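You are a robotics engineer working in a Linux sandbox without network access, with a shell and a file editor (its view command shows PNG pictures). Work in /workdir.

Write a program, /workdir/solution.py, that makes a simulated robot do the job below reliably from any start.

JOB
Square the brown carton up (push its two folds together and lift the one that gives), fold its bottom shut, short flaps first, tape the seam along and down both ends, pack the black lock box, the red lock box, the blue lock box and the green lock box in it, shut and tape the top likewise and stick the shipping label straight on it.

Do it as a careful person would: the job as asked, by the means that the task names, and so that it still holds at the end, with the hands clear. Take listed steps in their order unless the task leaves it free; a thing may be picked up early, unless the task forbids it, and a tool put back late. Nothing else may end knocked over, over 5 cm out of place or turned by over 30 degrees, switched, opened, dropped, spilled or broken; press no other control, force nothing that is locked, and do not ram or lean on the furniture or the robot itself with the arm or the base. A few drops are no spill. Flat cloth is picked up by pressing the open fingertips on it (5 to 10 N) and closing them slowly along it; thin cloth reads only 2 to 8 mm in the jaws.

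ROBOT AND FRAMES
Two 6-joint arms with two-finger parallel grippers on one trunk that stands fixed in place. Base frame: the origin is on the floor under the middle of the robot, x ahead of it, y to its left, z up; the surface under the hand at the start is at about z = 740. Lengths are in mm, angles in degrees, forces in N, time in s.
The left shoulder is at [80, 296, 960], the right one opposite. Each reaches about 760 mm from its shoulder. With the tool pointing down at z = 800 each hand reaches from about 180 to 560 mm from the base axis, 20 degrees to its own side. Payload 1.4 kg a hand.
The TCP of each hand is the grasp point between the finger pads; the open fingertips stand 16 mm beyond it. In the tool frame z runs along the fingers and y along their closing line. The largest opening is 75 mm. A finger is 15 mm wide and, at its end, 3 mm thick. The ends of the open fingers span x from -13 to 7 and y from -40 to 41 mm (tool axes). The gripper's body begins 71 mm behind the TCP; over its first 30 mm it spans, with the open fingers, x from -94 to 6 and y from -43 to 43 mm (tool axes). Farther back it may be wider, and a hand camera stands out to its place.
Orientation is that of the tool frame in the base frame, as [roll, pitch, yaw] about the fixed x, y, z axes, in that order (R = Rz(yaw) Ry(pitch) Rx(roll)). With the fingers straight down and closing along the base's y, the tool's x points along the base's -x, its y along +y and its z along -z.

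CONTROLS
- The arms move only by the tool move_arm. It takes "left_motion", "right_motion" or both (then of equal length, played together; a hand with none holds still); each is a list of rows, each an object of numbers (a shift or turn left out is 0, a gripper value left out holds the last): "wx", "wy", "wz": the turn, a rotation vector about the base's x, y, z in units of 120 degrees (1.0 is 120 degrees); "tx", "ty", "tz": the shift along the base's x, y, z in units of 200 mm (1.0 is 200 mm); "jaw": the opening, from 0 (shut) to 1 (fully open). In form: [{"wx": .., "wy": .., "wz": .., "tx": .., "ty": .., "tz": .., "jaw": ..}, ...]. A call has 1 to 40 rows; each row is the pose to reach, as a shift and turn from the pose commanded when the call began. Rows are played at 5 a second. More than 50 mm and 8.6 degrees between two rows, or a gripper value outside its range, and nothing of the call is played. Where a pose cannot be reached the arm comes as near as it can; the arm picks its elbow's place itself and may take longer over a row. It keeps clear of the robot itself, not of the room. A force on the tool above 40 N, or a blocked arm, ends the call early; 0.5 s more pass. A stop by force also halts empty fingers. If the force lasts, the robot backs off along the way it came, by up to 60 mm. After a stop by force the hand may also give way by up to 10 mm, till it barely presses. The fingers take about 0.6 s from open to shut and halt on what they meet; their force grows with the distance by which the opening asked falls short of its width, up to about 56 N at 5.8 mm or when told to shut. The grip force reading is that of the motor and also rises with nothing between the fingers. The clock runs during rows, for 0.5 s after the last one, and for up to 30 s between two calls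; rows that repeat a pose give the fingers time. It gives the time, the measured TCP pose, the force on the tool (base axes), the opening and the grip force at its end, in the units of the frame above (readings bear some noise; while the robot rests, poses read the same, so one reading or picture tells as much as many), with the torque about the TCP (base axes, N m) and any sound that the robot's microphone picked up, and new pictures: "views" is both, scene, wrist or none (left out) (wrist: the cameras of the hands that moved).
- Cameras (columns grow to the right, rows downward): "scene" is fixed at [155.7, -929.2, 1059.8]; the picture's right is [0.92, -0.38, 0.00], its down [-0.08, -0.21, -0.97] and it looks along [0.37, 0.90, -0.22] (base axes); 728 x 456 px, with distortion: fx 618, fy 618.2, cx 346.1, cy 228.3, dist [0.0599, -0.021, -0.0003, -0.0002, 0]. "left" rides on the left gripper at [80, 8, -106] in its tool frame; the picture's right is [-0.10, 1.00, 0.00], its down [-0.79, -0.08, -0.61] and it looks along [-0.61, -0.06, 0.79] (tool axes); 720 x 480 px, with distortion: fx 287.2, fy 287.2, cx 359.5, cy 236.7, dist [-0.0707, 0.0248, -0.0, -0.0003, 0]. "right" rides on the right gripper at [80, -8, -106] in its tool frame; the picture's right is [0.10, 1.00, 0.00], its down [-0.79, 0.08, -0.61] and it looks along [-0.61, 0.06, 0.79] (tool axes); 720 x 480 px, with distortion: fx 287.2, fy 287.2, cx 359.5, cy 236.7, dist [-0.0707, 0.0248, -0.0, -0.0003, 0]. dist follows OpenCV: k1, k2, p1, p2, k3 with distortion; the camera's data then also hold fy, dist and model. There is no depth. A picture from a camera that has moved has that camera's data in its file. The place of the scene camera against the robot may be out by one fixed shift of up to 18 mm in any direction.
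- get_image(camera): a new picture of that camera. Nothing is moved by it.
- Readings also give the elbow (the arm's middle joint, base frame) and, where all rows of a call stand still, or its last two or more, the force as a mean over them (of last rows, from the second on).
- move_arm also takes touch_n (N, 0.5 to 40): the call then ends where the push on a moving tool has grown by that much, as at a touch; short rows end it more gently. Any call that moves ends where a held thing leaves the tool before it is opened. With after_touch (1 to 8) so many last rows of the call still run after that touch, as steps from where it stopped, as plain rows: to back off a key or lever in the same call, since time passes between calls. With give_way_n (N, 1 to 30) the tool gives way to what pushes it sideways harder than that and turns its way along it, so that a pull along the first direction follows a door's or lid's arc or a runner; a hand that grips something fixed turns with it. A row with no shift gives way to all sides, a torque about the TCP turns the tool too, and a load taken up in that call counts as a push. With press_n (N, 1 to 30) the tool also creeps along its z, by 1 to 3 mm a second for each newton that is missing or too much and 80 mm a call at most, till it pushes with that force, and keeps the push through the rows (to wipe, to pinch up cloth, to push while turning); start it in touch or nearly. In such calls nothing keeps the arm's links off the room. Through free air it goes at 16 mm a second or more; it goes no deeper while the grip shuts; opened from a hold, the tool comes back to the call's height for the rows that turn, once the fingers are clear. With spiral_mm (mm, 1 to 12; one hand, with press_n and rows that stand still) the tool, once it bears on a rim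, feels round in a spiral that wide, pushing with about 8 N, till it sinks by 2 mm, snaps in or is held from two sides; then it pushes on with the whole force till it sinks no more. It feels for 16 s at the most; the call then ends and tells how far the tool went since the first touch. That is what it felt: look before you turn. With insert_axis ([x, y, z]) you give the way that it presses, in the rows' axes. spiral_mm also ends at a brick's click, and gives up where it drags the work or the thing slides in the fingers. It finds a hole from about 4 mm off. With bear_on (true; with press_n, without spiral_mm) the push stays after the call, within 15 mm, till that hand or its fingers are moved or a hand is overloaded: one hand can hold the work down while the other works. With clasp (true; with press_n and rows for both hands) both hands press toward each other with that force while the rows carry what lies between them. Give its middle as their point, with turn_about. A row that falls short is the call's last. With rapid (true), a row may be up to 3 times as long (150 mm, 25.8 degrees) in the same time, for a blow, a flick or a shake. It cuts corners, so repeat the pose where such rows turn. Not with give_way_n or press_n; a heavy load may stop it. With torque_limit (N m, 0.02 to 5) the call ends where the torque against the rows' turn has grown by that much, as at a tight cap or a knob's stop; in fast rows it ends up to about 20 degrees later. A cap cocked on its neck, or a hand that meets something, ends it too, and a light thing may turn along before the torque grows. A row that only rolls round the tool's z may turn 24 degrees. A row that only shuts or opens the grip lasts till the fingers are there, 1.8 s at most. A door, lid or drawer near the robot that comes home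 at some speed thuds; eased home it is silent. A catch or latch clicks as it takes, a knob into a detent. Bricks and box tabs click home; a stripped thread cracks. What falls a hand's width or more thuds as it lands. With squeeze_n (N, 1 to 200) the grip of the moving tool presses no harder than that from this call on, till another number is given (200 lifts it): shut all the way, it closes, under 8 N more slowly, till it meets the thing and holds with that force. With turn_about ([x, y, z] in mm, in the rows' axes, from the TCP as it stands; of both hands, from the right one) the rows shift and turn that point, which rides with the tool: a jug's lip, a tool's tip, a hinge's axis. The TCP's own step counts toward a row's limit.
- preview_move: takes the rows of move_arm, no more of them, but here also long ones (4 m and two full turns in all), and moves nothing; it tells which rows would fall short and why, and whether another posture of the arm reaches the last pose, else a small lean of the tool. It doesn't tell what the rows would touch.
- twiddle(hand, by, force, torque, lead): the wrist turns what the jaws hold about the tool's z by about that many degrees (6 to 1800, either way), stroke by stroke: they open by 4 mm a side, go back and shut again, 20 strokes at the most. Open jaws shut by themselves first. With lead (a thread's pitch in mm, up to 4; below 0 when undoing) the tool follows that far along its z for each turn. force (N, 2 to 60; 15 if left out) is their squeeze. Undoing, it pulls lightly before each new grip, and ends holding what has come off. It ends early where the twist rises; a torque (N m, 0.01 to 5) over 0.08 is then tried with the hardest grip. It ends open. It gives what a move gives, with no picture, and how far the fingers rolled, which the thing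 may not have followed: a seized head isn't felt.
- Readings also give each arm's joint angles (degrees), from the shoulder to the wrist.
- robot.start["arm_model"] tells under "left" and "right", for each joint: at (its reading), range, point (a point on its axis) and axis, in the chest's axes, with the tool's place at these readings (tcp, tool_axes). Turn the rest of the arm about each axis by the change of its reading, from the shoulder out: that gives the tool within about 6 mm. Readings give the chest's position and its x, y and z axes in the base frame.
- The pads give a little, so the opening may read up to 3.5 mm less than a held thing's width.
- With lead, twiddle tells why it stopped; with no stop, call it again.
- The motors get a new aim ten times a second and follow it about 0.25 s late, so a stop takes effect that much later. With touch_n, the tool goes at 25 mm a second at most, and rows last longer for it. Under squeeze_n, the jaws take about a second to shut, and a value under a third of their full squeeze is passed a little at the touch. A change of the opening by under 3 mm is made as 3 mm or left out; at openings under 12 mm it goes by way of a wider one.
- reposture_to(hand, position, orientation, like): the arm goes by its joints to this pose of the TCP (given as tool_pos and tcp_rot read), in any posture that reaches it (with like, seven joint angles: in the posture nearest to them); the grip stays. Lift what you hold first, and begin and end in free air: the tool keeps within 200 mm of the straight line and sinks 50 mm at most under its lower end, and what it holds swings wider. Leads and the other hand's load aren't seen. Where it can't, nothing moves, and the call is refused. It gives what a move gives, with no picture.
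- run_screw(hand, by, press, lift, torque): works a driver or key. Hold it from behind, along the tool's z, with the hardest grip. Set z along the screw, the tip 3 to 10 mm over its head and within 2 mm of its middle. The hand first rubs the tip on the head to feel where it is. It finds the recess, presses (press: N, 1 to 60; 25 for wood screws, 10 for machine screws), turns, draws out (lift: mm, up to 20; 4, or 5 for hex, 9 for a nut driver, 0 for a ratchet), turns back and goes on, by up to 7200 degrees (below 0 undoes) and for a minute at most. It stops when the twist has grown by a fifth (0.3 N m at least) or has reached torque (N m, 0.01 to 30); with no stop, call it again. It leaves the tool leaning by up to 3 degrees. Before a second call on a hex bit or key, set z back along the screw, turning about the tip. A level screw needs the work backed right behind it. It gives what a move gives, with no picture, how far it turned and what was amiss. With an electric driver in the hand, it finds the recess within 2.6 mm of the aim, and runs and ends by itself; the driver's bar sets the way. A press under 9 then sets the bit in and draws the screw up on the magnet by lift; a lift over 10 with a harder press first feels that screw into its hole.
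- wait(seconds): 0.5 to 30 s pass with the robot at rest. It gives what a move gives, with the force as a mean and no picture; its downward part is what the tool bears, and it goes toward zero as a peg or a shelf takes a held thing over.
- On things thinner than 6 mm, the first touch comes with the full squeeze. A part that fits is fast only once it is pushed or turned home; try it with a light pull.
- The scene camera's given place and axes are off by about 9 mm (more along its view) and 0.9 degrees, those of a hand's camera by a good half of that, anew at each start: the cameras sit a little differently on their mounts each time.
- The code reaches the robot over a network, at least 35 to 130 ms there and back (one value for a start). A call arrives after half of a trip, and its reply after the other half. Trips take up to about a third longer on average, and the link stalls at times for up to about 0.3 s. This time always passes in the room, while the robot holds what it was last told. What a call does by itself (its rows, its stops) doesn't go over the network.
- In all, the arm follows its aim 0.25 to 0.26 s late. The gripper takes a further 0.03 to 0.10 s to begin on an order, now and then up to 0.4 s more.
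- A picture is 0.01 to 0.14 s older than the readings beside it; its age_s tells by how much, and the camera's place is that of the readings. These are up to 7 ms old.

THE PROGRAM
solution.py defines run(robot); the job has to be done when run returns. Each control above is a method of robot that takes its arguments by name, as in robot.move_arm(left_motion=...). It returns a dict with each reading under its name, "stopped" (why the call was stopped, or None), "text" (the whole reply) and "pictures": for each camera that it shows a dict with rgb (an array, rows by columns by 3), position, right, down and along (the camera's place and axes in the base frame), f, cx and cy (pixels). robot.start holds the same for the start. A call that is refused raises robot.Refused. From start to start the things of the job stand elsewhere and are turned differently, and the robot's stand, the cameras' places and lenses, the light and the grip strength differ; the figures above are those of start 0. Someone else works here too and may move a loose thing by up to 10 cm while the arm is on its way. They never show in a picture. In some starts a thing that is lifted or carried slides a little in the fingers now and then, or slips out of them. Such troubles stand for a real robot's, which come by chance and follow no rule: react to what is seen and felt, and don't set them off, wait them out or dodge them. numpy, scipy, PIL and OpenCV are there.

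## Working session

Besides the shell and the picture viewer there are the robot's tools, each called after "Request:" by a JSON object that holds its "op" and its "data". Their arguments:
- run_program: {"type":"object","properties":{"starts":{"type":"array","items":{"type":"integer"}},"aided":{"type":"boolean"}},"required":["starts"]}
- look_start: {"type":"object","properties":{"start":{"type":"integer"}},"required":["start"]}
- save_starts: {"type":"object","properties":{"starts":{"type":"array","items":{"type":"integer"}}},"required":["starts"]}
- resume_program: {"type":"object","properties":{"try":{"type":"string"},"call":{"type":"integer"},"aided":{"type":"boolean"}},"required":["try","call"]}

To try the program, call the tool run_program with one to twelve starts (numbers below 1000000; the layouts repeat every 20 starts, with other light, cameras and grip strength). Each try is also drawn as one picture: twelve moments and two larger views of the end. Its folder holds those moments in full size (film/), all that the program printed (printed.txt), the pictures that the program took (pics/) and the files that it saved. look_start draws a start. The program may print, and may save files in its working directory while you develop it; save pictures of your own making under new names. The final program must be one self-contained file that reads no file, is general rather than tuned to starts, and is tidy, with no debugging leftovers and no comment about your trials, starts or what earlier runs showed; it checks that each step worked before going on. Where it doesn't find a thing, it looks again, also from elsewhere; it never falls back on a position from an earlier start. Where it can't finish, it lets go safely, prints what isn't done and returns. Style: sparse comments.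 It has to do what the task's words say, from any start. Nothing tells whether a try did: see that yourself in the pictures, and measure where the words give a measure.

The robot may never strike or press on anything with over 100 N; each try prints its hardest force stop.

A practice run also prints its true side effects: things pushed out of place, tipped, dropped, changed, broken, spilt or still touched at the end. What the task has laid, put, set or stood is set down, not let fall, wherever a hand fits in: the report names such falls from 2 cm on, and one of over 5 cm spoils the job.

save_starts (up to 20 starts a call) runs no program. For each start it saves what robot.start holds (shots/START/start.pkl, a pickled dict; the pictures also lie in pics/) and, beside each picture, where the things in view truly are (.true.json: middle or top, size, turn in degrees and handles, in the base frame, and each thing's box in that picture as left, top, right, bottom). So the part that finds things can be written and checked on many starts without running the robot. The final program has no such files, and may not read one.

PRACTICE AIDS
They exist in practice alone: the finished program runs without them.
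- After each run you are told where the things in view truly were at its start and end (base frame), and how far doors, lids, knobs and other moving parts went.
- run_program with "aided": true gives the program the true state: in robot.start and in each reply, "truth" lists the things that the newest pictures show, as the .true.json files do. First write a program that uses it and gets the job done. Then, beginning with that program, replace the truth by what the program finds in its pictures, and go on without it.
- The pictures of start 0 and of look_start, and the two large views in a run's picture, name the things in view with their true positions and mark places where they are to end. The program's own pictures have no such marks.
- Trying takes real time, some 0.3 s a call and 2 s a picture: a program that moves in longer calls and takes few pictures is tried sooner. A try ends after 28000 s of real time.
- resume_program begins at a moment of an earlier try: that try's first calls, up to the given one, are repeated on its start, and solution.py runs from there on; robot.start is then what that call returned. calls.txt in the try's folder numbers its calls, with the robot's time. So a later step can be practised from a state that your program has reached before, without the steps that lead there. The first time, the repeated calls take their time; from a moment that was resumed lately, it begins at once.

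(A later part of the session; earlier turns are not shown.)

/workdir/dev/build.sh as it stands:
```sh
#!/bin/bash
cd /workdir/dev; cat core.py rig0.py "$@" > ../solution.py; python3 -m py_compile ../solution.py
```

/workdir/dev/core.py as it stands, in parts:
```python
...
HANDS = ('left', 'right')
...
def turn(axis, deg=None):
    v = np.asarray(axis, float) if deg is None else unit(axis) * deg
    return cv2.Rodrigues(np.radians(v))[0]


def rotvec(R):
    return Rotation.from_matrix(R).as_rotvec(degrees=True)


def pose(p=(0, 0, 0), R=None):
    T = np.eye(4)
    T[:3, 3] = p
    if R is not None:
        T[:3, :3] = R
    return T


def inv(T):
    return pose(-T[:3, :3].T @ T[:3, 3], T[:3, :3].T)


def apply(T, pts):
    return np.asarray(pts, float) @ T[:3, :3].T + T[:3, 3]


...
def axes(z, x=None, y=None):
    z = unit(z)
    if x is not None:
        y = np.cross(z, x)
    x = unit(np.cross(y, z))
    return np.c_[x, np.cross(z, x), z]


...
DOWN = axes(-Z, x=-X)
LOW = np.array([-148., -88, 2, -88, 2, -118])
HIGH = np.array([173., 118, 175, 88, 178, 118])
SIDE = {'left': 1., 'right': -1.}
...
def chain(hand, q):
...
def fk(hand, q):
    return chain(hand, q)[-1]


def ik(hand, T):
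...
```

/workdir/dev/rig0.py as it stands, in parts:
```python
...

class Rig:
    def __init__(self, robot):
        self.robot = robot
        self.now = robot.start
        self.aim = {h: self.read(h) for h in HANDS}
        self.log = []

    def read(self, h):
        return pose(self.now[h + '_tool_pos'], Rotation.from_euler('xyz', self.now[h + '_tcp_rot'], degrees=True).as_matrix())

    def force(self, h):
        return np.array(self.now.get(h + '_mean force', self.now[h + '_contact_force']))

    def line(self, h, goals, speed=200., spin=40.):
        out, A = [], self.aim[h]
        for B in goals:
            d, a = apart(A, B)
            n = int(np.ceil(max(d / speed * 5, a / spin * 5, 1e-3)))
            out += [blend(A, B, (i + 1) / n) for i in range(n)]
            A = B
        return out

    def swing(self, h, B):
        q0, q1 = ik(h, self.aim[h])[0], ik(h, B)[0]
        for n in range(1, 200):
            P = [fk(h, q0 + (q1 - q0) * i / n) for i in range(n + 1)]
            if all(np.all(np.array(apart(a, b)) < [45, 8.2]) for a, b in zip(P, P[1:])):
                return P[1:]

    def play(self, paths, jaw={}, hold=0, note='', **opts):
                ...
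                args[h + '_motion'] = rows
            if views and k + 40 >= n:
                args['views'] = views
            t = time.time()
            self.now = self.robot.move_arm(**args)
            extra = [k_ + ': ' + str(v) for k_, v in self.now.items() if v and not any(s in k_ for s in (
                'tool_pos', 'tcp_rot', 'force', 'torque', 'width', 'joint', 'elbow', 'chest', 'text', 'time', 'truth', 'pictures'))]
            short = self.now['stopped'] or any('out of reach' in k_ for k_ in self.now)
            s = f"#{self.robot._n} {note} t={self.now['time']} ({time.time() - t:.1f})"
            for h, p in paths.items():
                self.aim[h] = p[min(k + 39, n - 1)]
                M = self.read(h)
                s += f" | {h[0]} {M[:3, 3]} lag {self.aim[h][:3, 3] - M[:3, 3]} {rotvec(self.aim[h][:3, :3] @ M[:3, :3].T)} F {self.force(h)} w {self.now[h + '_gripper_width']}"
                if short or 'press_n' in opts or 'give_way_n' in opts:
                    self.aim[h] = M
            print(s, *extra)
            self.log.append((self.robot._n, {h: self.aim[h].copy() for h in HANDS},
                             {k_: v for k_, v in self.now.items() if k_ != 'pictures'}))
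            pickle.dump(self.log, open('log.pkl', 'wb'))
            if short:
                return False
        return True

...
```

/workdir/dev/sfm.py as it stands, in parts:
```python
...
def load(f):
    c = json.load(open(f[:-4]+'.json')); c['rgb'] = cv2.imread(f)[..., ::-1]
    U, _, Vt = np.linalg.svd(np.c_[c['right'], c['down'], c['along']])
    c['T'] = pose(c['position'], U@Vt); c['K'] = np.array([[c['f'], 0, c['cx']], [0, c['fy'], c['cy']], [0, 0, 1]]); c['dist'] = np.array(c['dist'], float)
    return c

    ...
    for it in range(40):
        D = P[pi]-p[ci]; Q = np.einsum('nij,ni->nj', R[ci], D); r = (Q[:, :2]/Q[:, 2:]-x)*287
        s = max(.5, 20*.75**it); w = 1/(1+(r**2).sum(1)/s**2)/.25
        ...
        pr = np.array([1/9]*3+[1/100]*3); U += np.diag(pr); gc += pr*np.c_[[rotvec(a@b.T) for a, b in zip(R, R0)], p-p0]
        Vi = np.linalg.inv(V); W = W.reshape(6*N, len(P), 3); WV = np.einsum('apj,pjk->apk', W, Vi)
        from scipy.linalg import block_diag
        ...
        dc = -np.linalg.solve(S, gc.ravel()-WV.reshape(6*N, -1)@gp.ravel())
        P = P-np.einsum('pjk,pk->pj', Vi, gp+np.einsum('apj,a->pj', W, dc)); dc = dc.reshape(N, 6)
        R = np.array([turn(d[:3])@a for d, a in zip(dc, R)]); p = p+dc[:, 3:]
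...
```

```bash
cd /workdir; cat >> dev/core.py <<'EOF'


LINK_MASSES = ((1, [0, 0, 132], 1.47), (2, [122, 0, 50], .98), (3, [50, 0, 20], .47), (4, [20, 0, 0], .4),
               (5, [90, 0, 0], .5), (6, [80, 0, -106], .08))


def joint_axes(hand, frames):
    s = SIDE[hand]
    local = (-s * Z, Y, Y, Y, s * Z, -s * X)
    return np.array([T[:3, :3] @ a for T, a in zip(frames, local)]), np.array([T[:3, 3] for T in frames[:6]])


def weight_torques(hand, q, load=None):
    frames = chain(hand, q)
    A, O = joint_axes(hand, frames)
    tau = np.zeros(6)
    for link, centre, mass in LINK_MASSES + ((load,) if load else ()):
        r = apply(frames[link], centre) - O
        tau[:link + 1] += (9.81e-3 * mass * (A[:, 1] * r[:, 0] - A[:, 0] * r[:, 1]))[:link + 1]
    return tau


class ArmModel:
    """Maps motor readings to true poses: joint offsets (6), camera mount error (6), joint give per N m (6)."""
    MEAN = np.array([0.] * 12 + [0, .03, .05, 1., 1.2, 1.])
    SPREAD = np.array([5, 2, 2, 2, 2.5, 7] + [.5] * 3 + [3.5] * 3 + [1e-3, .06, .1, .4, .5, .3])

    def __init__(self, hand):
        self.hand = hand
        self.par = self.MEAN.copy()
        self.load = None

    def error(self, q):
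        return self.par[:6] + self.par[12:] * weight_torques(self.hand, q, self.load)

    def true(self, read):
        q = ik(self.hand, read)[0]
        return fk(self.hand, q + self.error(q))

    def joints(self, true):
        q = ik(self.hand, true)[0]
        return q - self.error(q - self.par[:6])

    def room(self, true):
        q, spare = ik(self.hand, true)
        q = q - self.par[:6]
        return min((q - LOW).min(), (HIGH - q).min(), spare if spare < 0 else 99, q[2] - 22)

    def camera(self, read, told):
        mount = inv(read) @ told
        return self.true(read) @ mount @ pose(self.par[9:12], turn(self.par[6:9]))
EOF
cat > dev/vision.py <<'EOF'


def finger_hulls(width):
    out = []
    for s in (1, -1):
        y = s * width / 2
        out.append(np.array([[x, y + s * t, z] for x, t, z in (
            (5, 0, 17), (-8, 0, 17), (5, 3, 17), (-8, 3, 17), (8, 0, -66), (8, 29, -66), (-60, 0, -60), (-60, 29, -60))]))
    return out


class View:
    """One picture with its camera's pose in the base frame."""

    def __init__(self, pic, hand=None, read=None, width=75.):
        U, _, Vt = np.linalg.svd(np.c_[pic['right'], pic['down'], pic['along']])
        self.told = pose(pic['position'], U @ Vt)
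        self.T = self.told
        self.rgb = np.ascontiguousarray(pic['rgb'][..., :3])
        self.f = np.array([pic['f'], pic.get('fy', pic['f'])])
        self.c = np.array([pic['cx'], pic['cy']])
        self.dist = np.array(pic.get('dist', [0] * 5), float)
        self.hand, self.read = hand, read
        self.free = np.full(self.rgb.shape[:2], 255, np.uint8)
        if hand:
            self.hide(read, finger_hulls(width), 7)
            self.free[355:] = 0

    def hide(self, T, hulls, margin=0):
        for pts in hulls:
            P = apply(T, pts)
            a = np.linspace(0, 1, 9)[:, None, None, None]
            u = self.project((P[:, None] * a + P[None] * (1 - a)).reshape(-1, 3))
            u = u[u[:, 0] > -5e3]
            if len(u) > 2:
                hull = cv2.convexHull(u.astype(np.int32))
                cv2.fillConvexPoly(self.free, hull, 0)
                if margin:
                    cv2.polylines(self.free, [hull], True, 0, 2 * margin)

    def project(self, P):
        Q = (np.asarray(P, float) - self.T[:3, 3]) @ self.T[:3, :3]
        x = Q[..., :2] / np.maximum(Q[..., 2:], 1)
        r2 = (x * x).sum(-1, keepdims=True)
        k = self.dist
        u = x * (1 + r2 * (k[0] + r2 * k[1])) * self.f + self.c
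        u[(r2[..., 0] > (5 if self.hand else 1.3)) | (Q[..., 2] < 10)] = -1e4
        return u

    def rays(self, u):
        K = np.array([[self.f[0], 0, self.c[0]], [0, self.f[1], self.c[1]], [0, 0, 1]])
        x = cv2.undistortPointsIter(np.asarray(u, float).reshape(-1, 1, 2), K, self.dist, None, None, (3, 30, 1e-6))[:, 0]
        return np.c_[x, np.ones(len(x))] @ self.T[:3, :3].T

    def on_level(self, u, z):
        d = self.rays(u)
        return self.T[:3, 3] + d * (z - self.T[2, 3]) / np.minimum(d[:, 2:], -1e-3)

    def sample(self, P, image=None):
        u = self.project(P).astype(np.float32)
        shape = u.shape[:-1]
        u = u.reshape(-1, shape[-1], 2)
        val = cv2.remap(self.rgb if image is None else image, u, None, cv2.INTER_LINEAR)
        return val.reshape(shape + val.shape[2:]), cv2.remap(self.free, u, None, cv2.INTER_NEAREST).reshape(shape) > 0


def level_grid(z, step, lo=(50, -700), hi=(950, 560)):
    x, y = np.meshgrid(np.arange(lo[0], hi[0], step), np.arange(hi[1], lo[1], -step))
    return np.dstack([x, y, np.full(x.shape, z)]).astype(float)


def features(view, grid, sift):
    grey, seen = view.sample(grid, cv2.cvtColor(view.rgb, cv2.COLOR_RGB2GRAY))
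    grey = (255 * (grey / 255.) ** .7).astype(np.uint8)
    keys, desc = sift.detectAndCompute(grey, cv2.erode(seen.astype(np.uint8), np.ones((11, 11))))
    if len(keys) < 10:
        return None
    pt = np.array([k.pt for k in keys]) - .25
    P = grid[0, 0] + pt[:, :1] * (grid[0, 1] - grid[0, 0]) + pt[:, 1:] * (grid[1, 0] - grid[0, 0])
    Q = apply(inv(view.T), P)
    return P, Q[:, :2] / Q[:, 2:], desc


def feature_tracks(views):
    grid, sift, matcher = level_grid(765, 1.), cv2.SIFT_create(1200, contrastThreshold=.015), cv2.BFMatcher()
    found = [features(v, grid, sift) for v in views]
    group = {}
    for i, a in enumerate(found):
        for j, b in enumerate(found[:i]):
            if a is None or b is None:
                continue
            pairs = np.array([(m.queryIdx, m.trainIdx) for m, n in matcher.knnMatch(a[2], b[2], 2)
                              if m.distance < .72 * n.distance], int).reshape(-1, 2)
            pairs = pairs[np.linalg.norm(a[0][pairs[:, 0]] - b[0][pairs[:, 1]], axis=1) < 160]
            if len(pairs) < 12:
                continue
            good = cv2.findEssentialMat(a[1][pairs[:, 0]], b[1][pairs[:, 1]], np.eye(3), cv2.RANSAC, .999, .003)[1]
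            if good is None or good.sum() < 10:
                continue
            for m, n in pairs[good.ravel() > 0]:
                both = group.get((i, m), {(i, m)}) | group.get((j, n), {(j, n)})
                if len({k for k, _ in both}) == len(both):
                    group.update({k: both for k in both})
    tracks = [sorted(t) for k, t in group.items() if k == min(t) and len(t) >= 3]
    cam = np.array([i for t in tracks for i, _ in t], int)
    point = np.array([n for n, t in enumerate(tracks) for _ in t], int)
    seen = np.array([found[i][1][k] for t in tracks for i, k in t])
    return cam, point, seen, np.array([np.mean([found[i][0][k] for i, k in t], 0) for t in tracks])


def calibrate(views, arms):
    """Bundle adjustment of the hand pictures, with the cameras tied to the arm models."""
    cam, point, seen, P = feature_tracks(views)
    if len(P) < 60:
        return None
    n, m, k = len(views), len(P), len(ArmModel.MEAN)
    slack = np.zeros((n, 6))
    spread = np.r_[ArmModel.SPREAD, ArmModel.SPREAD, np.tile([.12] * 3 + [.6] * 3, n)]
    for it in range(36):
        M = np.c_[np.zeros((6 * n, 2 * k)), np.eye(6 * n)] if it % 4 == 0 else M
        for i, v in enumerate(views):
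            arm = arms[v.hand]
            T = arm.camera(v.read, v.told)
            for j in range(k if it % 4 == 0 else 0):
                arm.par[j] += .01
                B = arm.camera(v.read, v.told)
                arm.par[j] -= .01
                M[6 * i:6 * i + 6, HANDS.index(v.hand) * k + j] = 100 * np.r_[rotvec(B[:3, :3] @ T[:3, :3].T), B[:3, 3] - T[:3, 3]]
            v.T = pose(T[:3, 3] + slack[i, 3:], turn(slack[i, :3]) @ T[:3, :3])
        T = np.array([v.T for v in views])[cam]
        D = P[point] - T[:, :3, 3]
        Q = np.einsum('nij,ni->nj', T[:, :3, :3], D)
        Q[:, 2] = np.maximum(Q[:, 2], 30)
        r = 287 * (Q[:, :2] / Q[:, 2:] - seen)
        w = 6 / (1 + (r * r).sum(1) / max(.5, 25 * .8 ** it) ** 2)
        Jq = np.zeros((len(r), 2, 3))
        Jq[:, 0, 0] = Jq[:, 1, 1] = 287 / Q[:, 2]
        Jq[:, :, 2] = -287 * Q[:, :2] / Q[:, 2:] ** 2
        Jp = Jq @ T[:, :3, :3].transpose(0, 2, 1)
        Jc = np.concatenate([np.radians(np.cross(Jp, D[:, None])), -Jp], 2)
        Wc, Wp = (w[:, None, None] * J.transpose(0, 2, 1) for J in (Jc, Jp))
        U, V, W = np.zeros((n, 6, n, 6)), np.tile(np.eye(3) * 1e-4, (m, 1, 1)), np.zeros((n, 6, m, 3))
        gc, gp = np.zeros((n, 6)), np.zeros((m, 3))
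        np.add.at(U, (cam, slice(None), cam), Wc @ Jc)
        np.add.at(V, point, Wp @ Jp)
        W[cam, :, point] = Wc @ Jp
        np.add.at(gc, cam, (Wc @ r[..., None])[..., 0])
        np.add.at(gp, point, (Wp @ r[..., None])[..., 0])
        V, W = np.linalg.inv(V), W.reshape(6 * n, m, 3)
        WV = np.einsum('apj,pjk->apk', W, V).reshape(6 * n, -1)
        W = W.reshape(6 * n, -1)
        H = M.T @ (U.reshape(6 * n, -1) - WV @ W.T) @ M + np.diag(spread ** -2)
        off = np.concatenate([arms[h].par - ArmModel.MEAN for h in HANDS] + [slack.ravel()])
        step = -np.linalg.solve(H, M.T @ (gc.ravel() - WV @ gp.ravel()) + off / spread ** 2)
        P = P - np.einsum('pjk,pk->pj', V, gp + (W.T @ M @ step).reshape(m, 3))
        for i, h in enumerate(HANDS):
            arms[h].par += step[i * k:i * k + k]
        slack += step[2 * k:].reshape(n, 6)
    good = np.linalg.norm(r, axis=1) < 1.2
    return {'points': P[np.bincount(point, good, m) >= 3], 'per view': np.bincount(cam, good, n), 'fit': good.mean(),
            'doubt': np.sqrt(np.diag(np.linalg.inv(H)))[:2 * k].reshape(2, k), 'slack': slack}
EOF
cat > dev/pick_cal.py <<'EOF'
exec(open('/workdir/dev/core.py').read())
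np.set_printoptions(precision=1, suppress=True, linewidth=200)
CAM = pose([80, 8, -106], axes([-0.61, -.06, 0.79], y=[-0.79, -.08, -0.61]))
def hp(x,y,z,yaw,tilt,side,h):
    s=SIDE[h]
    return pose([x,y*s,z],turn(Z,yaw*s)@turn(X,side*s)@turn(Y,-tilt)@DOWN)
L=[(330,330,1010,0,12,0),(330,300,980,-50,20,0),(400,330,940,-75,40,0),(430,200,980,-20,30,-25),(360,170,930,-15,5,20),(420,150,960,35,25,0),(300,190,1030,-30,45,0),(300,240,920,0,25,-30)]
for h in HANDS:
  for a in L:
    T=hp(*a,h); q,m=ik(h,T); C=T@CAM; d=C[:3,2]*.9-C[:3,1]*.35
    print(h,a,q,round(m),(C[:3,3]+d*(760-C[2,3])/d[2]),C[:3,3])
EOF
python3 dev/pick_cal.py
```

```text
left (330, 330, 1010, 0, 12, 0) [-6.1 -1.2 98.1 71.2 88.7 -6. ] 17 [412.6 327.6 760. ] [ 229.7  338.  1097.1]
left (330, 300, 980, -50, 20, 0) [ -2.6  -6.1 109.6  64.   74.2 -50.9] 24 [395.9 218.6 760. ] [ 264.5  390.5 1052.2]
left (400, 330, 940, -75, 40, 0) [-17.4  15.6  98.4  68.1  50.  -93.1] 20 [446.3 148.4 760. ] [374.2 457.1 969.8]
left (430, 200, 980, -20, 30, -25) [ 3.  10.7 98.  45.9 60.3 -3.3] 42 [571.8  34.9 760. ] [ 325.1  269.2 1023.6]
left (360, 170, 930, -15, 5, 20) [ 31.7  22.4  90.7  67.8 110.6  16. ] 20 [396.3 224.2 760. ] [ 267.3  167.7 1025.4]
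left (420, 150, 960, 35, 25, 0) [ 26.6  19.1  86.4  61.9 111.8  59.1] 26 [514.7 214.5 760. ] [ 319.3   89.3 1022.3]
left (300, 190, 1030, -30, 45, 0) [ 22.  -32.4 125.1  42.6  84.4  -5.7] 45 [641.6 -16.9 760. ] [ 190.1  262.7 1048.4]
left (300, 240, 920, 0, 25, -30) [ -6.7 -17.7 139.4  33.2  60.    6.9] 36 [401.6 146.5 760. ] [182.7 278.1 969.9]
right (330, 330, 1010, 0, 12, 0) [-6.1 -1.2 98.1 71.2 88.7 -6. ] 17 [ 412.6 -332.4  760. ] [ 229.7 -322.  1097.1]
right (330, 300, 980, -50, 20, 0) [ -2.6  -6.1 109.6  64.   74.2 -50.9] 24 [ 398.7 -221.   760. ] [ 252.2 -380.2 1052.2]
right (400, 330, 940, -75, 40, 0) [-17.4  15.6  98.4  68.1  50.  -93.1] 20 [ 450.7 -149.6  760. ] [ 358.8 -452.9  969.8]
right (430, 200, 980, -20, 30, -25) [ 3.  10.7 98.  45.9 60.3 -3.3] 42 [571.2 -43.6 760. ] [ 320.1 -255.6 1030.3]
right (360, 170, 930, -15, 5, 20) [ 31.7  22.4  90.7  67.8 110.6  16. ] 20 [ 396.5 -224.4  760. ] [ 263.4 -153.2 1019.9]
right (420, 150, 960, 35, 25, 0) [ 26.6  19.1  86.4  61.9 111.8  59.1] 26 [ 513. -217.  760.] [ 328.5  -76.2 1022.3]
right (300, 190, 1030, -30, 45, 0) [ 22.  -32.4 125.1  42.6  84.4  -5.7] 45 [650.    2.4 760. ] [ 182.1 -248.8 1048.4]
right (300, 240, 920, 0, 25, -30) [ -6.7 -17.7 139.4  33.2  60.    6.9] 36 [ 400.7 -148.7  760. ] [ 182.7 -264.2  977.9]
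```

```bash
cd /workdir; python3 - <<'EOF'
s=open('dev/rig0.py').read()
s=s.replace("""        self.log = []
""","""        self.log = []
        self.arms = {h: ArmModel(h) for h in HANDS}
        if src:
            self.log = [l for l in pickle.load(open(f'/workdir/runs/{src}/log.pkl', 'rb')) if l[2]['time'] <= self.now['time'] + .01]
            self.aim = dict(self.log[-1][1])
            print('resumed', self.log[-1][0], self.log[-1][2]['time'], self.now['time'], robot._n)
        if cal:
            for h, p in pickle.load(open(f'/workdir/dev/{cal}.pkl', 'rb')).items():
                self.arms[h].par = p

    def true(self, h):
        return self.arms[h].true(self.read(h))

    def want(self, h):
        return self.arms[h].true(self.aim[h])

    def view(self, h):
        v = View(self.now['pictures'][h], h, self.read(h), self.now[h + '_gripper_width'])
        v.T = self.arms[h].camera(v.read, v.told)
        return v
""").replace("def __init__(self, robot):","def __init__(self, robot, src=None, cal=None):")
s=s.replace("out, A = [], self.aim[h]","out, A = [], self.want(h)")
s=s.replace("""            A = B
        return out
""","""            A = B
        for T in out:
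            if self.arms[h].room(T) < 1:
                print('   !! tight', h, T[:3, 3], self.arms[h].joints(T)); break
        return [fk(h, self.arms[h].joints(T)) for T in out]
""")
s=s.replace("q0, q1 = ik(h, self.aim[h])[0], ik(h, B)[0]","q0, q1 = ik(h, self.aim[h])[0], self.arms[h].joints(B)\n        if self.arms[h].room(B) < 1:\n            print('   !! tight swing', h, q1)")
s=s.replace("""s += f" | {h[0]} {M[:3, 3]} lag""","""s += f" | {h[0]} {self.true(h)[:3, 3]} lag""")
s=s.replace("self.log.append((self.robot._n,","self.log.append(((self.log[-1][0] if self.log else 0) + 1,").replace('f"#{self.robot._n} {note}','f"#{(self.log[-1][0] if self.log else 0) + 1} {note}')
s+='''
    def sw(self, jaw={}, hold=0, note='', left=None, right=None, **opts):
        return self.play({h: self.swing(h, g) for h, g in (('left', left), ('right', right)) if g is not None}, jaw, hold, note, **opts)


def hp(x, y, z, yaw=0, tilt=0, side=0, roll=0):
    return pose([x, y, z], turn(Z, yaw) @ turn(X, side) @ turn(Y, -tilt) @ DOWN @ turn(Z, roll))
'''
open('dev/rig0.py','w').write(s)
EOF
sed -i 's/cat core.py rig0.py/cat core.py vision.py rig0.py/' dev/build.sh
cat > dev/e_cal.py <<'EOF'


LOOKS = [(330, 330, 1010, 0, 12, 0), (300, 400, 1000, 40, 15, 0), (330, 300, 980, -50, 20, 0), (400, 330, 940, -75, 40, 0),
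         (430, 200, 980, -20, 30, -25), (380, 60, 960, -30, 20, 10), (420, 120, 960, 35, 25, 0), (320, 120, 1030, -10, 30, 0),
         (330, 240, 920, 0, 25, -30)]


def run(robot):
    g = Rig(robot)
    views = [g.view(h) for h in HANDS]
    for i in range(9):
        goals = {}
        for h, k in (('right', i), ('left', (i + 5) % 9)):
            x, y, z, yaw, tilt, side = LOOKS[k]
            s = SIDE[h]
            goals[h] = hp(x, y * s, z, yaw * s, tilt, side * s)
        g.sw(**goals, hold=2, jaw={h: 0 for h in HANDS}, views='wrist')
        views += [g.view(h) for h in HANDS]
    pickle.dump([v.__dict__ for v in views], open('views.pkl', 'wb'))
    t = time.time()
    r = calibrate(views, g.arms)
    print(time.time() - t, r['per view'], r['fit'], len(r['points']))
    np.set_printoptions(precision=2)
    for i, h in enumerate(HANDS):
        print(h, g.arms[h].par, r['doubt'][i])
    pickle.dump({h: g.arms[h].par for h in HANDS}, open('cal.pkl', 'wb'))
EOF
dev/build.sh e_cal.py
```

```text
(no output)
```

Request:
{"op": "run_program", "data": {"starts": [1,0,11], "aided": true}}

```text
start 1: the program ran to its end; ended at 24 s after 9 calls; force stops 0; side effects: none; picture: runs/004_start1/film.png
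truly, at the start (base frame, mm): brown carton middle [470.0, -23.0, 742.0], turned -82.0 degrees; black lock box middle [268.0, 166.0, 758.0], turned -104.0 degrees; brown carton inside top [430.0, -29.0, 818.0], turned -82.0 degrees; red lock box middle [314.0, 290.0, 758.0], turned 99.0 degrees; blue lock box middle [472.0, 174.0, 758.0], turned 136.0 degrees; green lock box middle [455.0, 325.0, 758.0], turned 154.0 degrees; shipping label middle [630.0, 228.0, 815.0], turned -102.0 degrees; brown carton left bottom flap middle [385.0, 0.0, 748.0], turned to 0.0 degrees (shut 90.0, open 0.0); brown carton front bottom flap middle [387.0, -35.0, 742.0], turned to 0.0 degrees (shut 90.0, open 0.0); brown carton left wall middle [465.0, 12.0, 748.0], turned to 2.0 degrees (shut 90.0, open 0.0); brown carton back bottom flap middle [409.0, -183.0, 751.0], turned to 0.0 degrees (shut 90.0, open 0.0); brown carton back wall middle [492.0, -171.0, 751.0], turned to 178.0 degrees (shut 90.0, open 0.0); brown carton left top flap middle [544.0, 23.0, 748.0], turned to 0.0 degrees (shut 90.0, open 0.0); brown carton front top flap middle [553.0, -11.0, 742.0], turned to 0.0 degrees (shut 90.0, open 0.0); brown carton back top flap middle [574.0, -159.0, 751.0], turned to 0.0 degrees (shut 90.0, open 0.0); blue tape gun middle [391.0, -359.0, 769.0], turned 5.0 degrees
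truly, at the end (base frame, mm): brown carton middle [470.0, -23.0, 742.0], turned -82.0 degrees; black lock box middle [268.0, 166.0, 758.0], turned -104.0 degrees; brown carton inside top [430.0, -29.0, 818.0], turned -82.0 degrees; red lock box middle [314.0, 290.0, 758.0], turned 99.0 degrees; blue lock box middle [472.0, 174.0, 758.0], turned 136.0 degrees; green lock box middle [455.0, 325.0, 758.0], turned 154.0 degrees; shipping label middle [630.0, 228.0, 815.0], turned -102.0 degrees; brown carton back bottom flap middle [409.0, -183.0, 751.0], turned to 0.0 degrees (shut 90.0, open 0.0); brown carton right bottom flap middle [418.0, -218.0, 744.0], turned to -0.0 degrees (shut 90.0, open 0.0); blue tape gun middle [391.0, -359.0, 769.0], turned 5.0 degrees; brown carton back wall middle [492.0, -171.0, 751.0], turned to 178.0 degrees (shut 90.0, open 0.0); brown carton front bottom flap middle [387.0, -35.0, 742.0], turned to 0.0 degrees (shut 90.0, open 0.0); brown carton left wall middle [465.0, 12.0, 748.0], turned to 2.0 degrees (shut 90.0, open 0.0); brown carton left bottom flap middle [385.0, 0.0, 748.0], turned to 0.0 degrees (shut 90.0, open 0.0); label feeder middle [656.0, 223.0, 777.0], turned -102.0 degrees; brown carton right top flap middle [576.0, -194.0, 744.0], turned to -0.0 degrees (shut 90.0, open 0.0)
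truly, parts that move: brown carton left bottom flap turns from 90 (shut) to 0 (open) degrees: 0 at the start, 0 to 0 on the way, 0 at the end; brown carton front bottom flap turns from 90 (shut) to 0 (open) degrees: 0 at the start, 0 to 0 on the way, 0 at the end; brown carton left wall turns from 90 (shut) to 0 (open) degrees: 2 at the start, 2 to 2 on the way, 2 at the end; brown carton back bottom flap turns from 90 (shut) to 0 (open) degrees: 0 at the start, 0 to 0 on the way, 0 at the end; brown carton back wall turns from 90 (shut) to 0 (open) degrees: 178 at the start, 178 to 178 on the way, 178 at the end; brown carton left top flap turns from 90 (shut) to 0 (open) degrees: 0 at the start, 0 to 0 on the way, 0 at the end; brown carton front top flap turns from 90 (shut) to 0 (open) degrees: 0 at the start, 0 to 0 on the way, 0 at the end; brown carton back top flap turns from 90 (shut) to 0 (open) degrees: 0 at the start, 0 to 0 on the way, 0 at the end
#1  t=2.6 (3.5) | l [379.6  62.4 962.5] lag [ 0.3 -2.4 -2.5] [ 0.  -0.7  0.4] F [-2.6  2.8 -1.4] w 0.0 | r [ 327.7 -330.9 1009.5] lag [2.3 0.9 0.5] [ 0.4 -0.9  0.3] F [4.1 0.2 2.9] w 0.0
#2  t=5.5 (3.9) | l [418.4 118.2 960.8] lag [ 1.5  1.9 -0.8] [0.5 0.1 0.7] F [-5.   2.7 -2.4] w 0.0 | r [ 299.6 -395.3  999.4] lag [ 0.4 -4.7  0.6] [-0.7 -0.6 -1.1] F [ 3.  -0.6  1.8] w 0.0
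#3  t=8.9 (4.8) | l [ 322.8  125.1 1030. ] lag [-2.9 -5.1 -0. ] [-0.5 -0.3 -0.8] F [ 3.  -1.8  3.1] w 0.0 | r [ 328.  -301.7  981.5] lag [ 2.   1.8 -1.5] [ 0.5 -0.5  0.9] F [ 2.4 -1.1  2.6] w 0.0
#4  t=10.9 (3.3) | l [329.8 240.7 921. ] lag [ 0.2 -0.8 -0.9] [-0.3 -0.9 -0.3] F [5.  1.1 1.2] w 0.0 | r [ 398.6 -329.4  941.3] lag [ 1.2 -0.5 -1.3] [0.8 0.5 0.1] F [-4.1  3.8 -2.2] w 0.0
#5  t=13.6 (3.4) | l [ 331.3  329.2 1010.8] lag [-1.5  0.8 -0.9] [ 0.6  0.6 -0.2] F [-4.8 -1.1 -3.9] w 0.0 | r [ 426.5 -200.   972.6] lag [ 3.5 -0.   7.6] [-0.2 -1.7 -0.5] F [ 3.9 -1.3 -1. ] w 0.0
#6  t=15.6 (3.0) | l [299.6 398.6 999.4] lag [0.4 1.4 0.6] [ 0.6 -0.8  0.6] F [4.8 0.7 2.7] w 0.0 | r [379.  -59.6 959.9] lag [ 0.8 -0.5  0. ] [-0.8  0.3 -0.5] F [-4.6 -4.5 -2.4] w 0.0
#7  t=19.0 (5.0) | l [329.1 302.5 981.7] lag [ 0.9 -2.6 -1.7] [-0.4 -0.5 -0.8] F [2.1 1.5 1.9] w 0.0 | r [ 418.2 -117.6  960.9] lag [ 1.7 -2.6 -0.9] [-0.6  0.3 -0.8] F [-3.4 -2.  -1.4] w 0.0
#8  t=21.3 (4.2) | l [398.8 330.4 941.7] lag [ 1.1 -0.5 -1.7] [-0.7  0.3  0.2] F [-5.4 -4.2 -2.4] w 0.0 | r [ 321.1 -119.8 1027.7] lag [-1.1 -0.3  2.3] [ 0.7 -0.3  1.3] F [4.1 3.2 3.7] w 0.0
#9  t=23.9 (3.4) | l [428.8 199.8 973.4] lag [1.2 0.2 6.7] [ 0.4 -1.3  0.3] F [ 4.1  1.3 -0.2] w 0.0 | r [ 328.9 -240.5  920.8] lag [ 1.1  0.5 -0.7] [ 0.4 -0.8  0.6] F [3.  0.2 1.2] w 0.0
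16.97963571548462 [ 86.  78. 126.  86. 143.  39. 164.  73. 101.  34. 130. 103.  98. 140. 129.  64.  80. 137. 121.  53.] 0.8641706573791903 418
left [-0.14 -0.27  0.65  0.27  1.27  8.24  0.15 -0.09 -0.23  2.18 -1.73  3.13  0.    0.06  0.08  0.53  1.16  1.02] [0.13 0.27 0.57 0.29 0.09 0.49 0.08 0.3  0.38 1.08 0.76 0.63 0.   0.02 0.09 0.18 0.28 0.3 ]
right [ 0.14  0.03  0.31 -0.43 -0.41  0.16 -0.17 -0.17 -0.07 -0.99 -2.31  6.77  0.    0.07  0.02  0.47  0.57  1.  ] [0.13 0.27 0.58 0.29 0.09 0.49 0.08 0.3  0.38 1.1  0.81 0.77 0.   0.02 0.09 0.19 0.27 0.3 ]

start 0: the program ran to its end; ended at 23 s after 9 calls; force stops 0; side effects: none; picture: runs/004_start0/film.png
truly, at the start (base frame, mm): brown carton middle [415.0, -91.0, 742.0], turned -110.0 degrees; black lock box middle [336.0, 121.0, 758.0], turned -149.0 degrees; brown carton inside top [378.0, -78.0, 818.0], turned -110.0 degrees; red lock box middle [314.0, 288.0, 758.0], turned 158.0 degrees; blue lock box middle [522.0, 112.0, 758.0], turned 165.0 degrees; green lock box middle [478.0, 234.0, 758.0], turned -9.0 degrees; shipping label middle [679.0, 115.0, 815.0], turned -83.0 degrees; brown carton front bottom flap middle [336.0, -63.0, 742.0], turned to 0.0 degrees (shut 90.0, open 0.0); brown carton left bottom flap middle [352.0, -31.0, 748.0], turned to 0.0 degrees (shut 90.0, open 0.0); brown carton back bottom flap middle [286.0, -204.0, 751.0], turned to 0.0 degrees (shut 90.0, open 0.0); brown carton left wall middle [427.0, -58.0, 748.0], turned to 2.0 degrees (shut 90.0, open 0.0); brown carton back wall middle [365.0, -232.0, 751.0], turned to 178.0 degrees (shut 90.0, open 0.0); brown carton right bottom flap middle [278.0, -239.0, 744.0], turned to -0.0 degrees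 (shut 90.0, open 0.0); brown carton right wall middle [353.0, -266.0, 744.0], turned to 2.0 degrees (shut 90.0, open 0.0); brown carton left top flap middle [502.0, -85.0, 748.0], turned to 0.0 degrees (shut 90.0, open 0.0); brown carton front top flap middle [494.0, -120.0, 742.0], turned to 0.0 degrees (shut 90.0, open 0.0)
truly, at the end (base frame, mm): brown carton middle [415.0, -91.0, 742.0], turned -110.0 degrees; black lock box middle [336.0, 121.0, 758.0], turned -149.0 degrees; brown carton inside top [378.0, -78.0, 818.0], turned -110.0 degrees; red lock box middle [314.0, 288.0, 758.0], turned 158.0 degrees; blue lock box middle [522.0, 112.0, 758.0], turned 165.0 degrees; green lock box middle [478.0, 234.0, 758.0], turned -9.0 degrees; shipping label middle [679.0, 115.0, 815.0], turned -83.0 degrees; brown carton back wall middle [365.0, -232.0, 751.0], turned to 178.0 degrees (shut 90.0, open 0.0); brown carton back bottom flap middle [286.0, -204.0, 751.0], turned to 0.0 degrees (shut 90.0, open 0.0); brown carton right wall middle [353.0, -266.0, 744.0], turned to 2.0 degrees (shut 90.0, open 0.0); brown carton right bottom flap middle [278.0, -239.0, 744.0], turned to -0.0 degrees (shut 90.0, open 0.0); brown carton back top flap middle [444.0, -261.0, 751.0], turned to 0.0 degrees (shut 90.0, open 0.0); brown carton right top flap middle [428.0, -293.0, 744.0], turned to -0.0 degrees (shut 90.0, open 0.0); brown carton front bottom flap middle [336.0, -63.0, 742.0], turned to 0.0 degrees (shut 90.0, open 0.0); brown carton left wall middle [427.0, -58.0, 748.0], turned to 2.0 degrees (shut 90.0, open 0.0); blue tape gun middle [460.0, -417.0, 769.0], turned 14.0 degrees
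truly, parts that move: brown carton front bottom flap turns from 90 (shut) to 0 (open) degrees: 0 at the start, 0 to 0 on the way, 0 at the end; brown carton left bottom flap turns from 90 (shut) to 0 (open) degrees: 0 at the start, 0 to 0 on the way, 0 at the end; brown carton back bottom flap turns from 90 (shut) to 0 (open) degrees: 0 at the start, 0 to 0 on the way, 0 at the end; brown carton left wall turns from 90 (shut) to 0 (open) degrees: 2 at the start, 2 to 2 on the way, 2 at the end; brown carton back wall turns from 90 (shut) to 0 (open) degrees: 178 at the start, 178 to 178 on the way, 178 at the end; brown carton right bottom flap turns from 90 (shut) to 0 (open) degrees: -0 at the start, -0 to -0 on the way, -0 at the end; brown carton right wall turns from 90 (shut) to 0 (open) degrees: 2 at the start, 2 to 2 on the way, 2 at the end; brown carton left top flap turns from 90 (shut) to 0 (open) degrees: 0 at the start, 0 to 0 on the way, 0 at the end
#1  t=2.2 (3.5) | l [375.3  60.4 962. ] lag [ 4.7 -0.3 -2. ] [ 0.1 -0.6 -0.1] F [-4.2  4.2 -2.1] w 0.0 | r [ 329.5 -329.6 1008.3] lag [ 0.5 -0.4  1.7] [ 0.5 -0.6  0.6] F [ 4.  -0.   2.4] w 0.0
#2  t=5.0 (4.5) | l [417.5 117.7 962.9] lag [ 2.4  2.4 -2.9] [0.6 0.2 0.7] F [-7.3  4.5 -3.8] w 0.0 | r [ 299.6 -396.1  998.3] lag [ 0.4 -3.9  1.7] [-0.5 -0.6 -0.9] F [ 2.9 -0.7  1.8] w 0.0
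#3  t=8.4 (4.2) | l [ 321.   121.3 1029.1] lag [-1.  -1.3  0.9] [-0.8 -0.3 -0.8] F [ 2.6 -1.9  2.8] w 0.0 | r [ 330.1 -303.1  980.9] lag [-0.1  3.2 -0.9] [ 0.2 -0.4  0.8] F [ 2.1 -0.6  1.2] w 0.0
#4  t=10.4 (3.2) | l [329.2 240.2 918. ] lag [ 0.8 -0.2  2.1] [-0.6 -0.8 -0.2] F [ 3.7  0.6 -0. ] w 0.0 | r [ 398.  -328.4  939.4] lag [ 1.8 -1.6  0.6] [ 0.4 -0.   0.2] F [-5.7  3.6 -2.5] w 0.0
#5  t=13.0 (3.7) | l [ 330.9  328.8 1007.4] lag [-1.1  1.2  2.5] [ 0.6  0.6 -0.2] F [-4.  -1.1 -3. ] w 0.0 | r [ 426.3 -200.1  973.5] lag [3.7 0.1 6.6] [-0.3 -1.3 -0.7] F [ 3.4 -0.8 -0.5] w 0.0
#6  t=15.0 (3.3) | l [302.8 399.6 999.6] lag [-2.8  0.4  0.4] [ 0.7 -0.7  0.8] F [3.6 0.6 1.4] w 0.0 | r [379.7 -60.3 961.8] lag [ 0.1  0.1 -1.9] [-1.1  0.3 -0.9] F [-5.2 -4.9 -3. ] w 0.0
#7  t=18.4 (4.0) | l [328.6 301.8 981.7] lag [ 1.4 -1.9 -1.7] [-0.3 -0.3 -0.7] F [0.9 0.8 1.9] w 0.0 | r [ 418.5 -118.1  961.1] lag [ 1.4 -2.  -1.1] [-0.4  0.4 -0.6] F [-3.4 -2.3 -1.6] w 0.0
#8  t=20.6 (3.4) | l [399.8 330.4 942.7] lag [ 0.  -0.5 -2.7] [-0.6  0.6  0.1] F [-1.2 -1.4 -0.7] w 0.0 | r [ 321.8 -121.6 1029.3] lag [-1.9  1.6  0.7] [ 0.7 -0.2  0.8] F [2.8 2.2 2.8] w 0.0
#9  t=23.2 (3.6) | l [427.6 199.5 971.4] lag [2.4 0.5 8.8] [ 0.4 -1.9  0.4] F [ 3.8  1.2 -1.1] w 0.0 | r [ 330.3 -240.5  919.7] lag [-0.3  0.6  0.3] [ 0.4 -0.5  0.5] F [ 3.3 -0.3  0.4] w 0.0
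13.49446177482605 [ 79.  90. 148. 112. 109.  75. 161. 119.  97.  51. 163. 164.  76. 133. 124. 106.  68. 170. 154.  70.] 0.879798371461807 471
left [-2.87  0.24  0.32  1.36  2.4  -1.11 -0.2  -0.05 -0.01 -0.22 -2.29  8.37  0.    0.06  0.08  0.7   0.8   1.01] [0.13 0.27 0.57 0.29 0.09 0.49 0.08 0.3  0.38 1.06 0.76 0.65 0.   0.02 0.09 0.18 0.28 0.3 ]
right [ 3.66 -0.04 -0.11 -6.6  -0.3   1.73  0.56  0.14  0.16 -0.74 -2.4   3.18  0.    0.06 -0.    0.34  1.06  0.99] [0.12 0.27 0.57 0.28 0.09 0.49 0.07 0.3  0.38 1.11 0.8  0.69 0.   0.02 0.09 0.17 0.27 0.3 ]

start 11: the program ran to its end; ended at 24 s after 9 calls; force stops 0; side effects: none; picture: runs/004_start11/film.png
truly, at the start (base frame, mm): brown carton middle [377.0, -212.0, 742.0], turned -144.0 degrees; black lock box middle [431.0, 20.0, 758.0], turned 5.0 degrees; brown carton inside top [354.0, -181.0, 818.0], turned -144.0 degrees; red lock box middle [532.0, 108.0, 758.0], turned -102.0 degrees; blue lock box middle [521.0, -86.0, 758.0], turned -52.0 degrees; green lock box middle [702.0, 43.0, 758.0], turned 33.0 degrees; shipping label middle [709.0, -85.0, 815.0], turned -144.0 degrees; brown carton left bottom flap middle [358.0, -127.0, 748.0], turned to 0.0 degrees (shut 90.0, open 0.0); brown carton front bottom flap middle [327.0, -145.0, 742.0], turned to 0.0 degrees (shut 90.0, open 0.0); brown carton left wall middle [405.0, -192.0, 748.0], turned to 2.0 degrees (shut 90.0, open 0.0); brown carton back bottom flap middle [207.0, -234.0, 751.0], turned to 0.0 degrees (shut 90.0, open 0.0); brown carton back wall middle [256.0, -301.0, 751.0], turned to 178.0 degrees (shut 90.0, open 0.0); brown carton left top flap middle [453.0, -256.0, 748.0], turned to 0.0 degrees (shut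 90.0, open 0.0); brown carton front top flap middle [427.0, -280.0, 742.0], turned to 0.0 degrees (shut 90.0, open 0.0); brown carton back top flap middle [306.0, -369.0, 751.0], turned to 0.0 degrees (shut 90.0, open 0.0); carton leaflet middle [544.0, -434.0, 873.0], turned -153.0 degrees
truly, at the end (base frame, mm): brown carton middle [377.0, -212.0, 742.0], turned -144.0 degrees; black lock box middle [431.0, 20.0, 758.0], turned 5.0 degrees; brown carton inside top [354.0, -181.0, 818.0], turned -144.0 degrees; red lock box middle [532.0, 108.0, 758.0], turned -102.0 degrees; blue lock box middle [521.0, -86.0, 758.0], turned -52.0 degrees; green lock box middle [702.0, 43.0, 758.0], turned 33.0 degrees; shipping label middle [709.0, -85.0, 815.0], turned -144.0 degrees; brown carton left wall middle [405.0, -192.0, 748.0], turned to 2.0 degrees (shut 90.0, open 0.0); brown carton back wall middle [256.0, -301.0, 751.0], turned to 178.0 degrees (shut 90.0, open 0.0); brown carton front bottom flap middle [327.0, -145.0, 742.0], turned to 0.0 degrees (shut 90.0, open 0.0); brown carton front top flap middle [427.0, -280.0, 742.0], turned to 0.0 degrees (shut 90.0, open 0.0); brown carton left bottom flap middle [358.0, -127.0, 748.0], turned to 0.0 degrees (shut 90.0, open 0.0); brown carton back bottom flap middle [207.0, -234.0, 751.0], turned to 0.0 degrees (shut 90.0, open 0.0); brown carton left top flap middle [453.0, -256.0, 748.0], turned to 0.0 degrees (shut 90.0, open 0.0); brown carton back top flap middle [306.0, -369.0, 751.0], turned to 0.0 degrees (shut 90.0, open 0.0); carton leaflet middle [544.0, -434.0, 873.0], turned -153.0 degrees
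truly, parts that move: brown carton left bottom flap turns from 90 (shut) to 0 (open) degrees: 0 at the start, 0 to 0 on the way, 0 at the end; brown carton front bottom flap turns from 90 (shut) to 0 (open) degrees: 0 at the start, 0 to 0 on the way, 0 at the end; brown carton left wall turns from 90 (shut) to 0 (open) degrees: 2 at the start, 2 to 2 on the way, 2 at the end; brown carton back bottom flap turns from 90 (shut) to 0 (open) degrees: 0 at the start, 0 to 0 on the way, 0 at the end; brown carton back wall turns from 90 (shut) to 0 (open) degrees: 178 at the start, 178 to 178 on the way, 178 at the end; brown carton left top flap turns from 90 (shut) to 0 (open) degrees: 0 at the start, 0 to 0 on the way, 0 at the end; brown carton front top flap turns from 90 (shut) to 0 (open) degrees: 0 at the start, 0 to 0 on the way, 0 at the end; brown carton back top flap turns from 90 (shut) to 0 (open) degrees: 0 at the start, 0 to 0 on the way, 0 at the end
#1  t=3.2 (5.2) | l [375.6  62.1 958.6] lag [ 4.3 -2.   1.4] [ 0.1 -0.6  0.5] F [-5.4  5.2 -2.3] w 0.0 | r [ 332.2 -332.7 1009.6] lag [-2.2  2.7  0.4] [ 0.5 -1.   0.4] F [3.7 0.1 2.1] w 0.0
#2  t=6.0 (3.6) | l [418.5 117.1 961. ] lag [ 1.4  3.1 -1. ] [0.7 0.3 0.9] F [-3.4  2.3 -1.7] w 0.0 | r [ 300.9 -397.9 1000.2] lag [-0.9 -2.1 -0.2] [-0.5 -0.4 -0.7] F [ 3.4 -0.8  2.4] w 0.0
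#3  t=9.4 (4.3) | l [ 321.8  121.9 1029. ] lag [-1.9 -1.9  1. ] [-0.7 -0.1 -1. ] F [ 2.8 -2.3  2.5] w 0.0 | r [ 330.  -301.7  982.7] lag [-0.   1.8 -2.7] [ 0.4 -0.   0.9] F [ 1.8 -1.1  2.4] w 0.0
#4  t=11.4 (3.3) | l [329.  238.1 917.8] lag [0.9 1.9 2.2] [-0.5 -0.7 -0.3] F [3.7 0.3 1.2] w 0.0 | r [ 397.6 -328.8  940.2] lag [ 2.2 -1.1 -0.2] [ 0.6  0.2 -0. ] F [-5.   3.6 -2.4] w 0.0
#5  t=14.0 (4.0) | l [ 330.5  327.6 1007. ] lag [-0.7  2.4  2.9] [ 0.9  0.4 -0. ] F [-3.6 -1.4 -3.1] w 0.0 | r [ 427.4 -199.5  971.4] lag [ 2.6 -0.5  8.7] [-0.3 -1.7 -0.3] F [ 3.2 -1.1 -1.6] w 0.0
#6  t=16.0 (2.6) | l [299.3 397.5 998.3] lag [0.7 2.5 1.7] [ 0.7 -0.5  0.8] F [4.7 1.5 3.1] w 0.0 | r [378.7 -60.6 959.8] lag [1.1 0.4 0.1] [-0.9  0.2 -0.7] F [-6.  -5.2 -3. ] w 0.0
#7  t=19.4 (5.0) | l [328.8 300.4 982.5] lag [ 1.2 -0.4 -2.5] [-0.2 -0.1 -0.9] F [1.2 0.5 2.5] w 0.0 | r [ 418.2 -118.3  960.7] lag [ 1.7 -1.8 -0.7] [-0.4  0.3 -0.4] F [-3.7 -1.9 -1.9] w 0.0
#8  t=21.6 (4.2) | l [398.2 329.3 941.6] lag [ 1.6  0.6 -1.6] [-0.8  0.1 -0.2] F [-4.2 -2.9 -2.1] w 0.0 | r [ 322.7 -122.4 1029.7] lag [-2.8  2.4  0.3] [ 0.5 -0.4  0.9] F [4.2 3.2 3.8] w 0.0
#9  t=24.2 (3.7) | l [427.  200.4 973.5] lag [ 3.  -0.4  6.7] [ 0.3 -1.7  0.5] F [ 0.3  1.  -2.8] w 0.0 | r [ 329.  -240.1  920.2] lag [ 1.   0.1 -0.1] [ 0.4 -0.9  0.4] F [ 3.8 -0.1  0.7] w 0.0
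16.311140060424805 [ 95.  85. 162. 121.  76.  60. 166.  62. 109.  38. 171.  99.  49. 109.  65. 120.  78. 140. 186.  72.] 0.8896075894782234 419
left [-1.87  0.66  0.54  2.84 -1.47  0.06  0.03 -0.27 -0.13 -1.14 -0.29 -0.82  0.    0.04  0.07  0.81  1.19  0.99] [0.13 0.27 0.6  0.31 0.09 0.49 0.08 0.3  0.38 1.11 0.77 0.69 0.   0.02 0.09 0.2  0.26 0.3 ]
right [ 1.13  0.39  0.4  -0.48 -0.86 -0.77  0.12 -0.24  0.15 -6.24  4.29 -1.18  0.    0.04  0.    0.44  0.74  1.02] [0.13 0.29 0.58 0.29 0.09 0.49 0.08 0.3  0.38 1.08 0.8  0.67 0.   0.02 0.09 0.18 0.28 0.3 ]
```

```bash
cd /workdir; for s in 0 1 11; do cp runs/004_start$s/cal.pkl dev/cal$s.pkl; done
python3 - <<'EOF'
s=open('dev/rig0.py').read()
s=s.replace("class Rig:","_out = open('out.txt', 'a', buffering=1)\n_print = print\n\n\ndef print(*a, **k):\n    _print(*a, file=_out)\n\n\nclass Rig:",1)
open('dev/rig0.py','w').write(s)
EOF
cat > dev/lib.py <<'EOF'
import pickle, json, glob, sys, os
exec(open('/workdir/dev/core.py').read()); exec(open('/workdir/dev/vision.py').read())
np.set_printoptions(precision=1, suppress=True, linewidth=200)
def arms_of(par):
    A={h:ArmModel(h) for h in HANDS}
    for h in HANDS: A[h].par=par[h]
    return A
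def load_views(f, arms=None):
    out=[]
    for d in pickle.load(open(f,'rb')):
        v=View.__new__(View); v.__dict__.update(d)
        if arms and v.hand: v.T=arms[v.hand].camera(v.read,v.told)
        out.append(v)
    return out
def truth0(s):
    T={}
    for c in ['scene','left','right']:
        for t in json.load(open(f'/workdir/shots/{s%20}/pics/000_{c}.true.json'))['things']: T[t['name']]=t
    return T
def mosaic(views,z,step=1.,lo=(50,-700),hi=(950,560)):
    G=level_grid(z,step,lo,hi); S=[v.sample(G) for v in views]
    I=np.array([np.where(m[...,None],a,np.nan) for a,m in S],np.float32)
    import warnings; warnings.simplefilter('ignore')
    return np.nan_to_num(np.nanmedian(I,0)).astype(np.uint8), G
EOF
cat > dev/chk.py <<'EOF'
exec(open('/workdir/dev/lib.py').read())
ims=[]
for s in (0,11):
    V=load_views(f'runs/004_start{s}/views.pkl',arms_of(pickle.load(open(f'dev/cal{s}.pkl','rb'))))
    I,G=mosaic(V,776,1.,(100,-620),(850,400)); I=I[...,::-1].copy()
    for n,t in truth0(s).items():
        if 'lock' in n:
            P=np.array([[a*47.5,b*28,0] for a,b in((1,1),(1,-1),(-1,-1),(-1,1))])@turn(Z,t['yaw']).T+t['centre']
            cv2.polylines(I,[np.round(np.c_[P[:,0]-100,400-P[:,1]]*16).astype(np.int32)],True,(0,255,255),1,cv2.LINE_AA,4)
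    ims.append(I)
cv2.imwrite('v/m.png',np.hstack(ims))
EOF
timeout 200 python3 dev/chk.py
```

```text
(no output)
```

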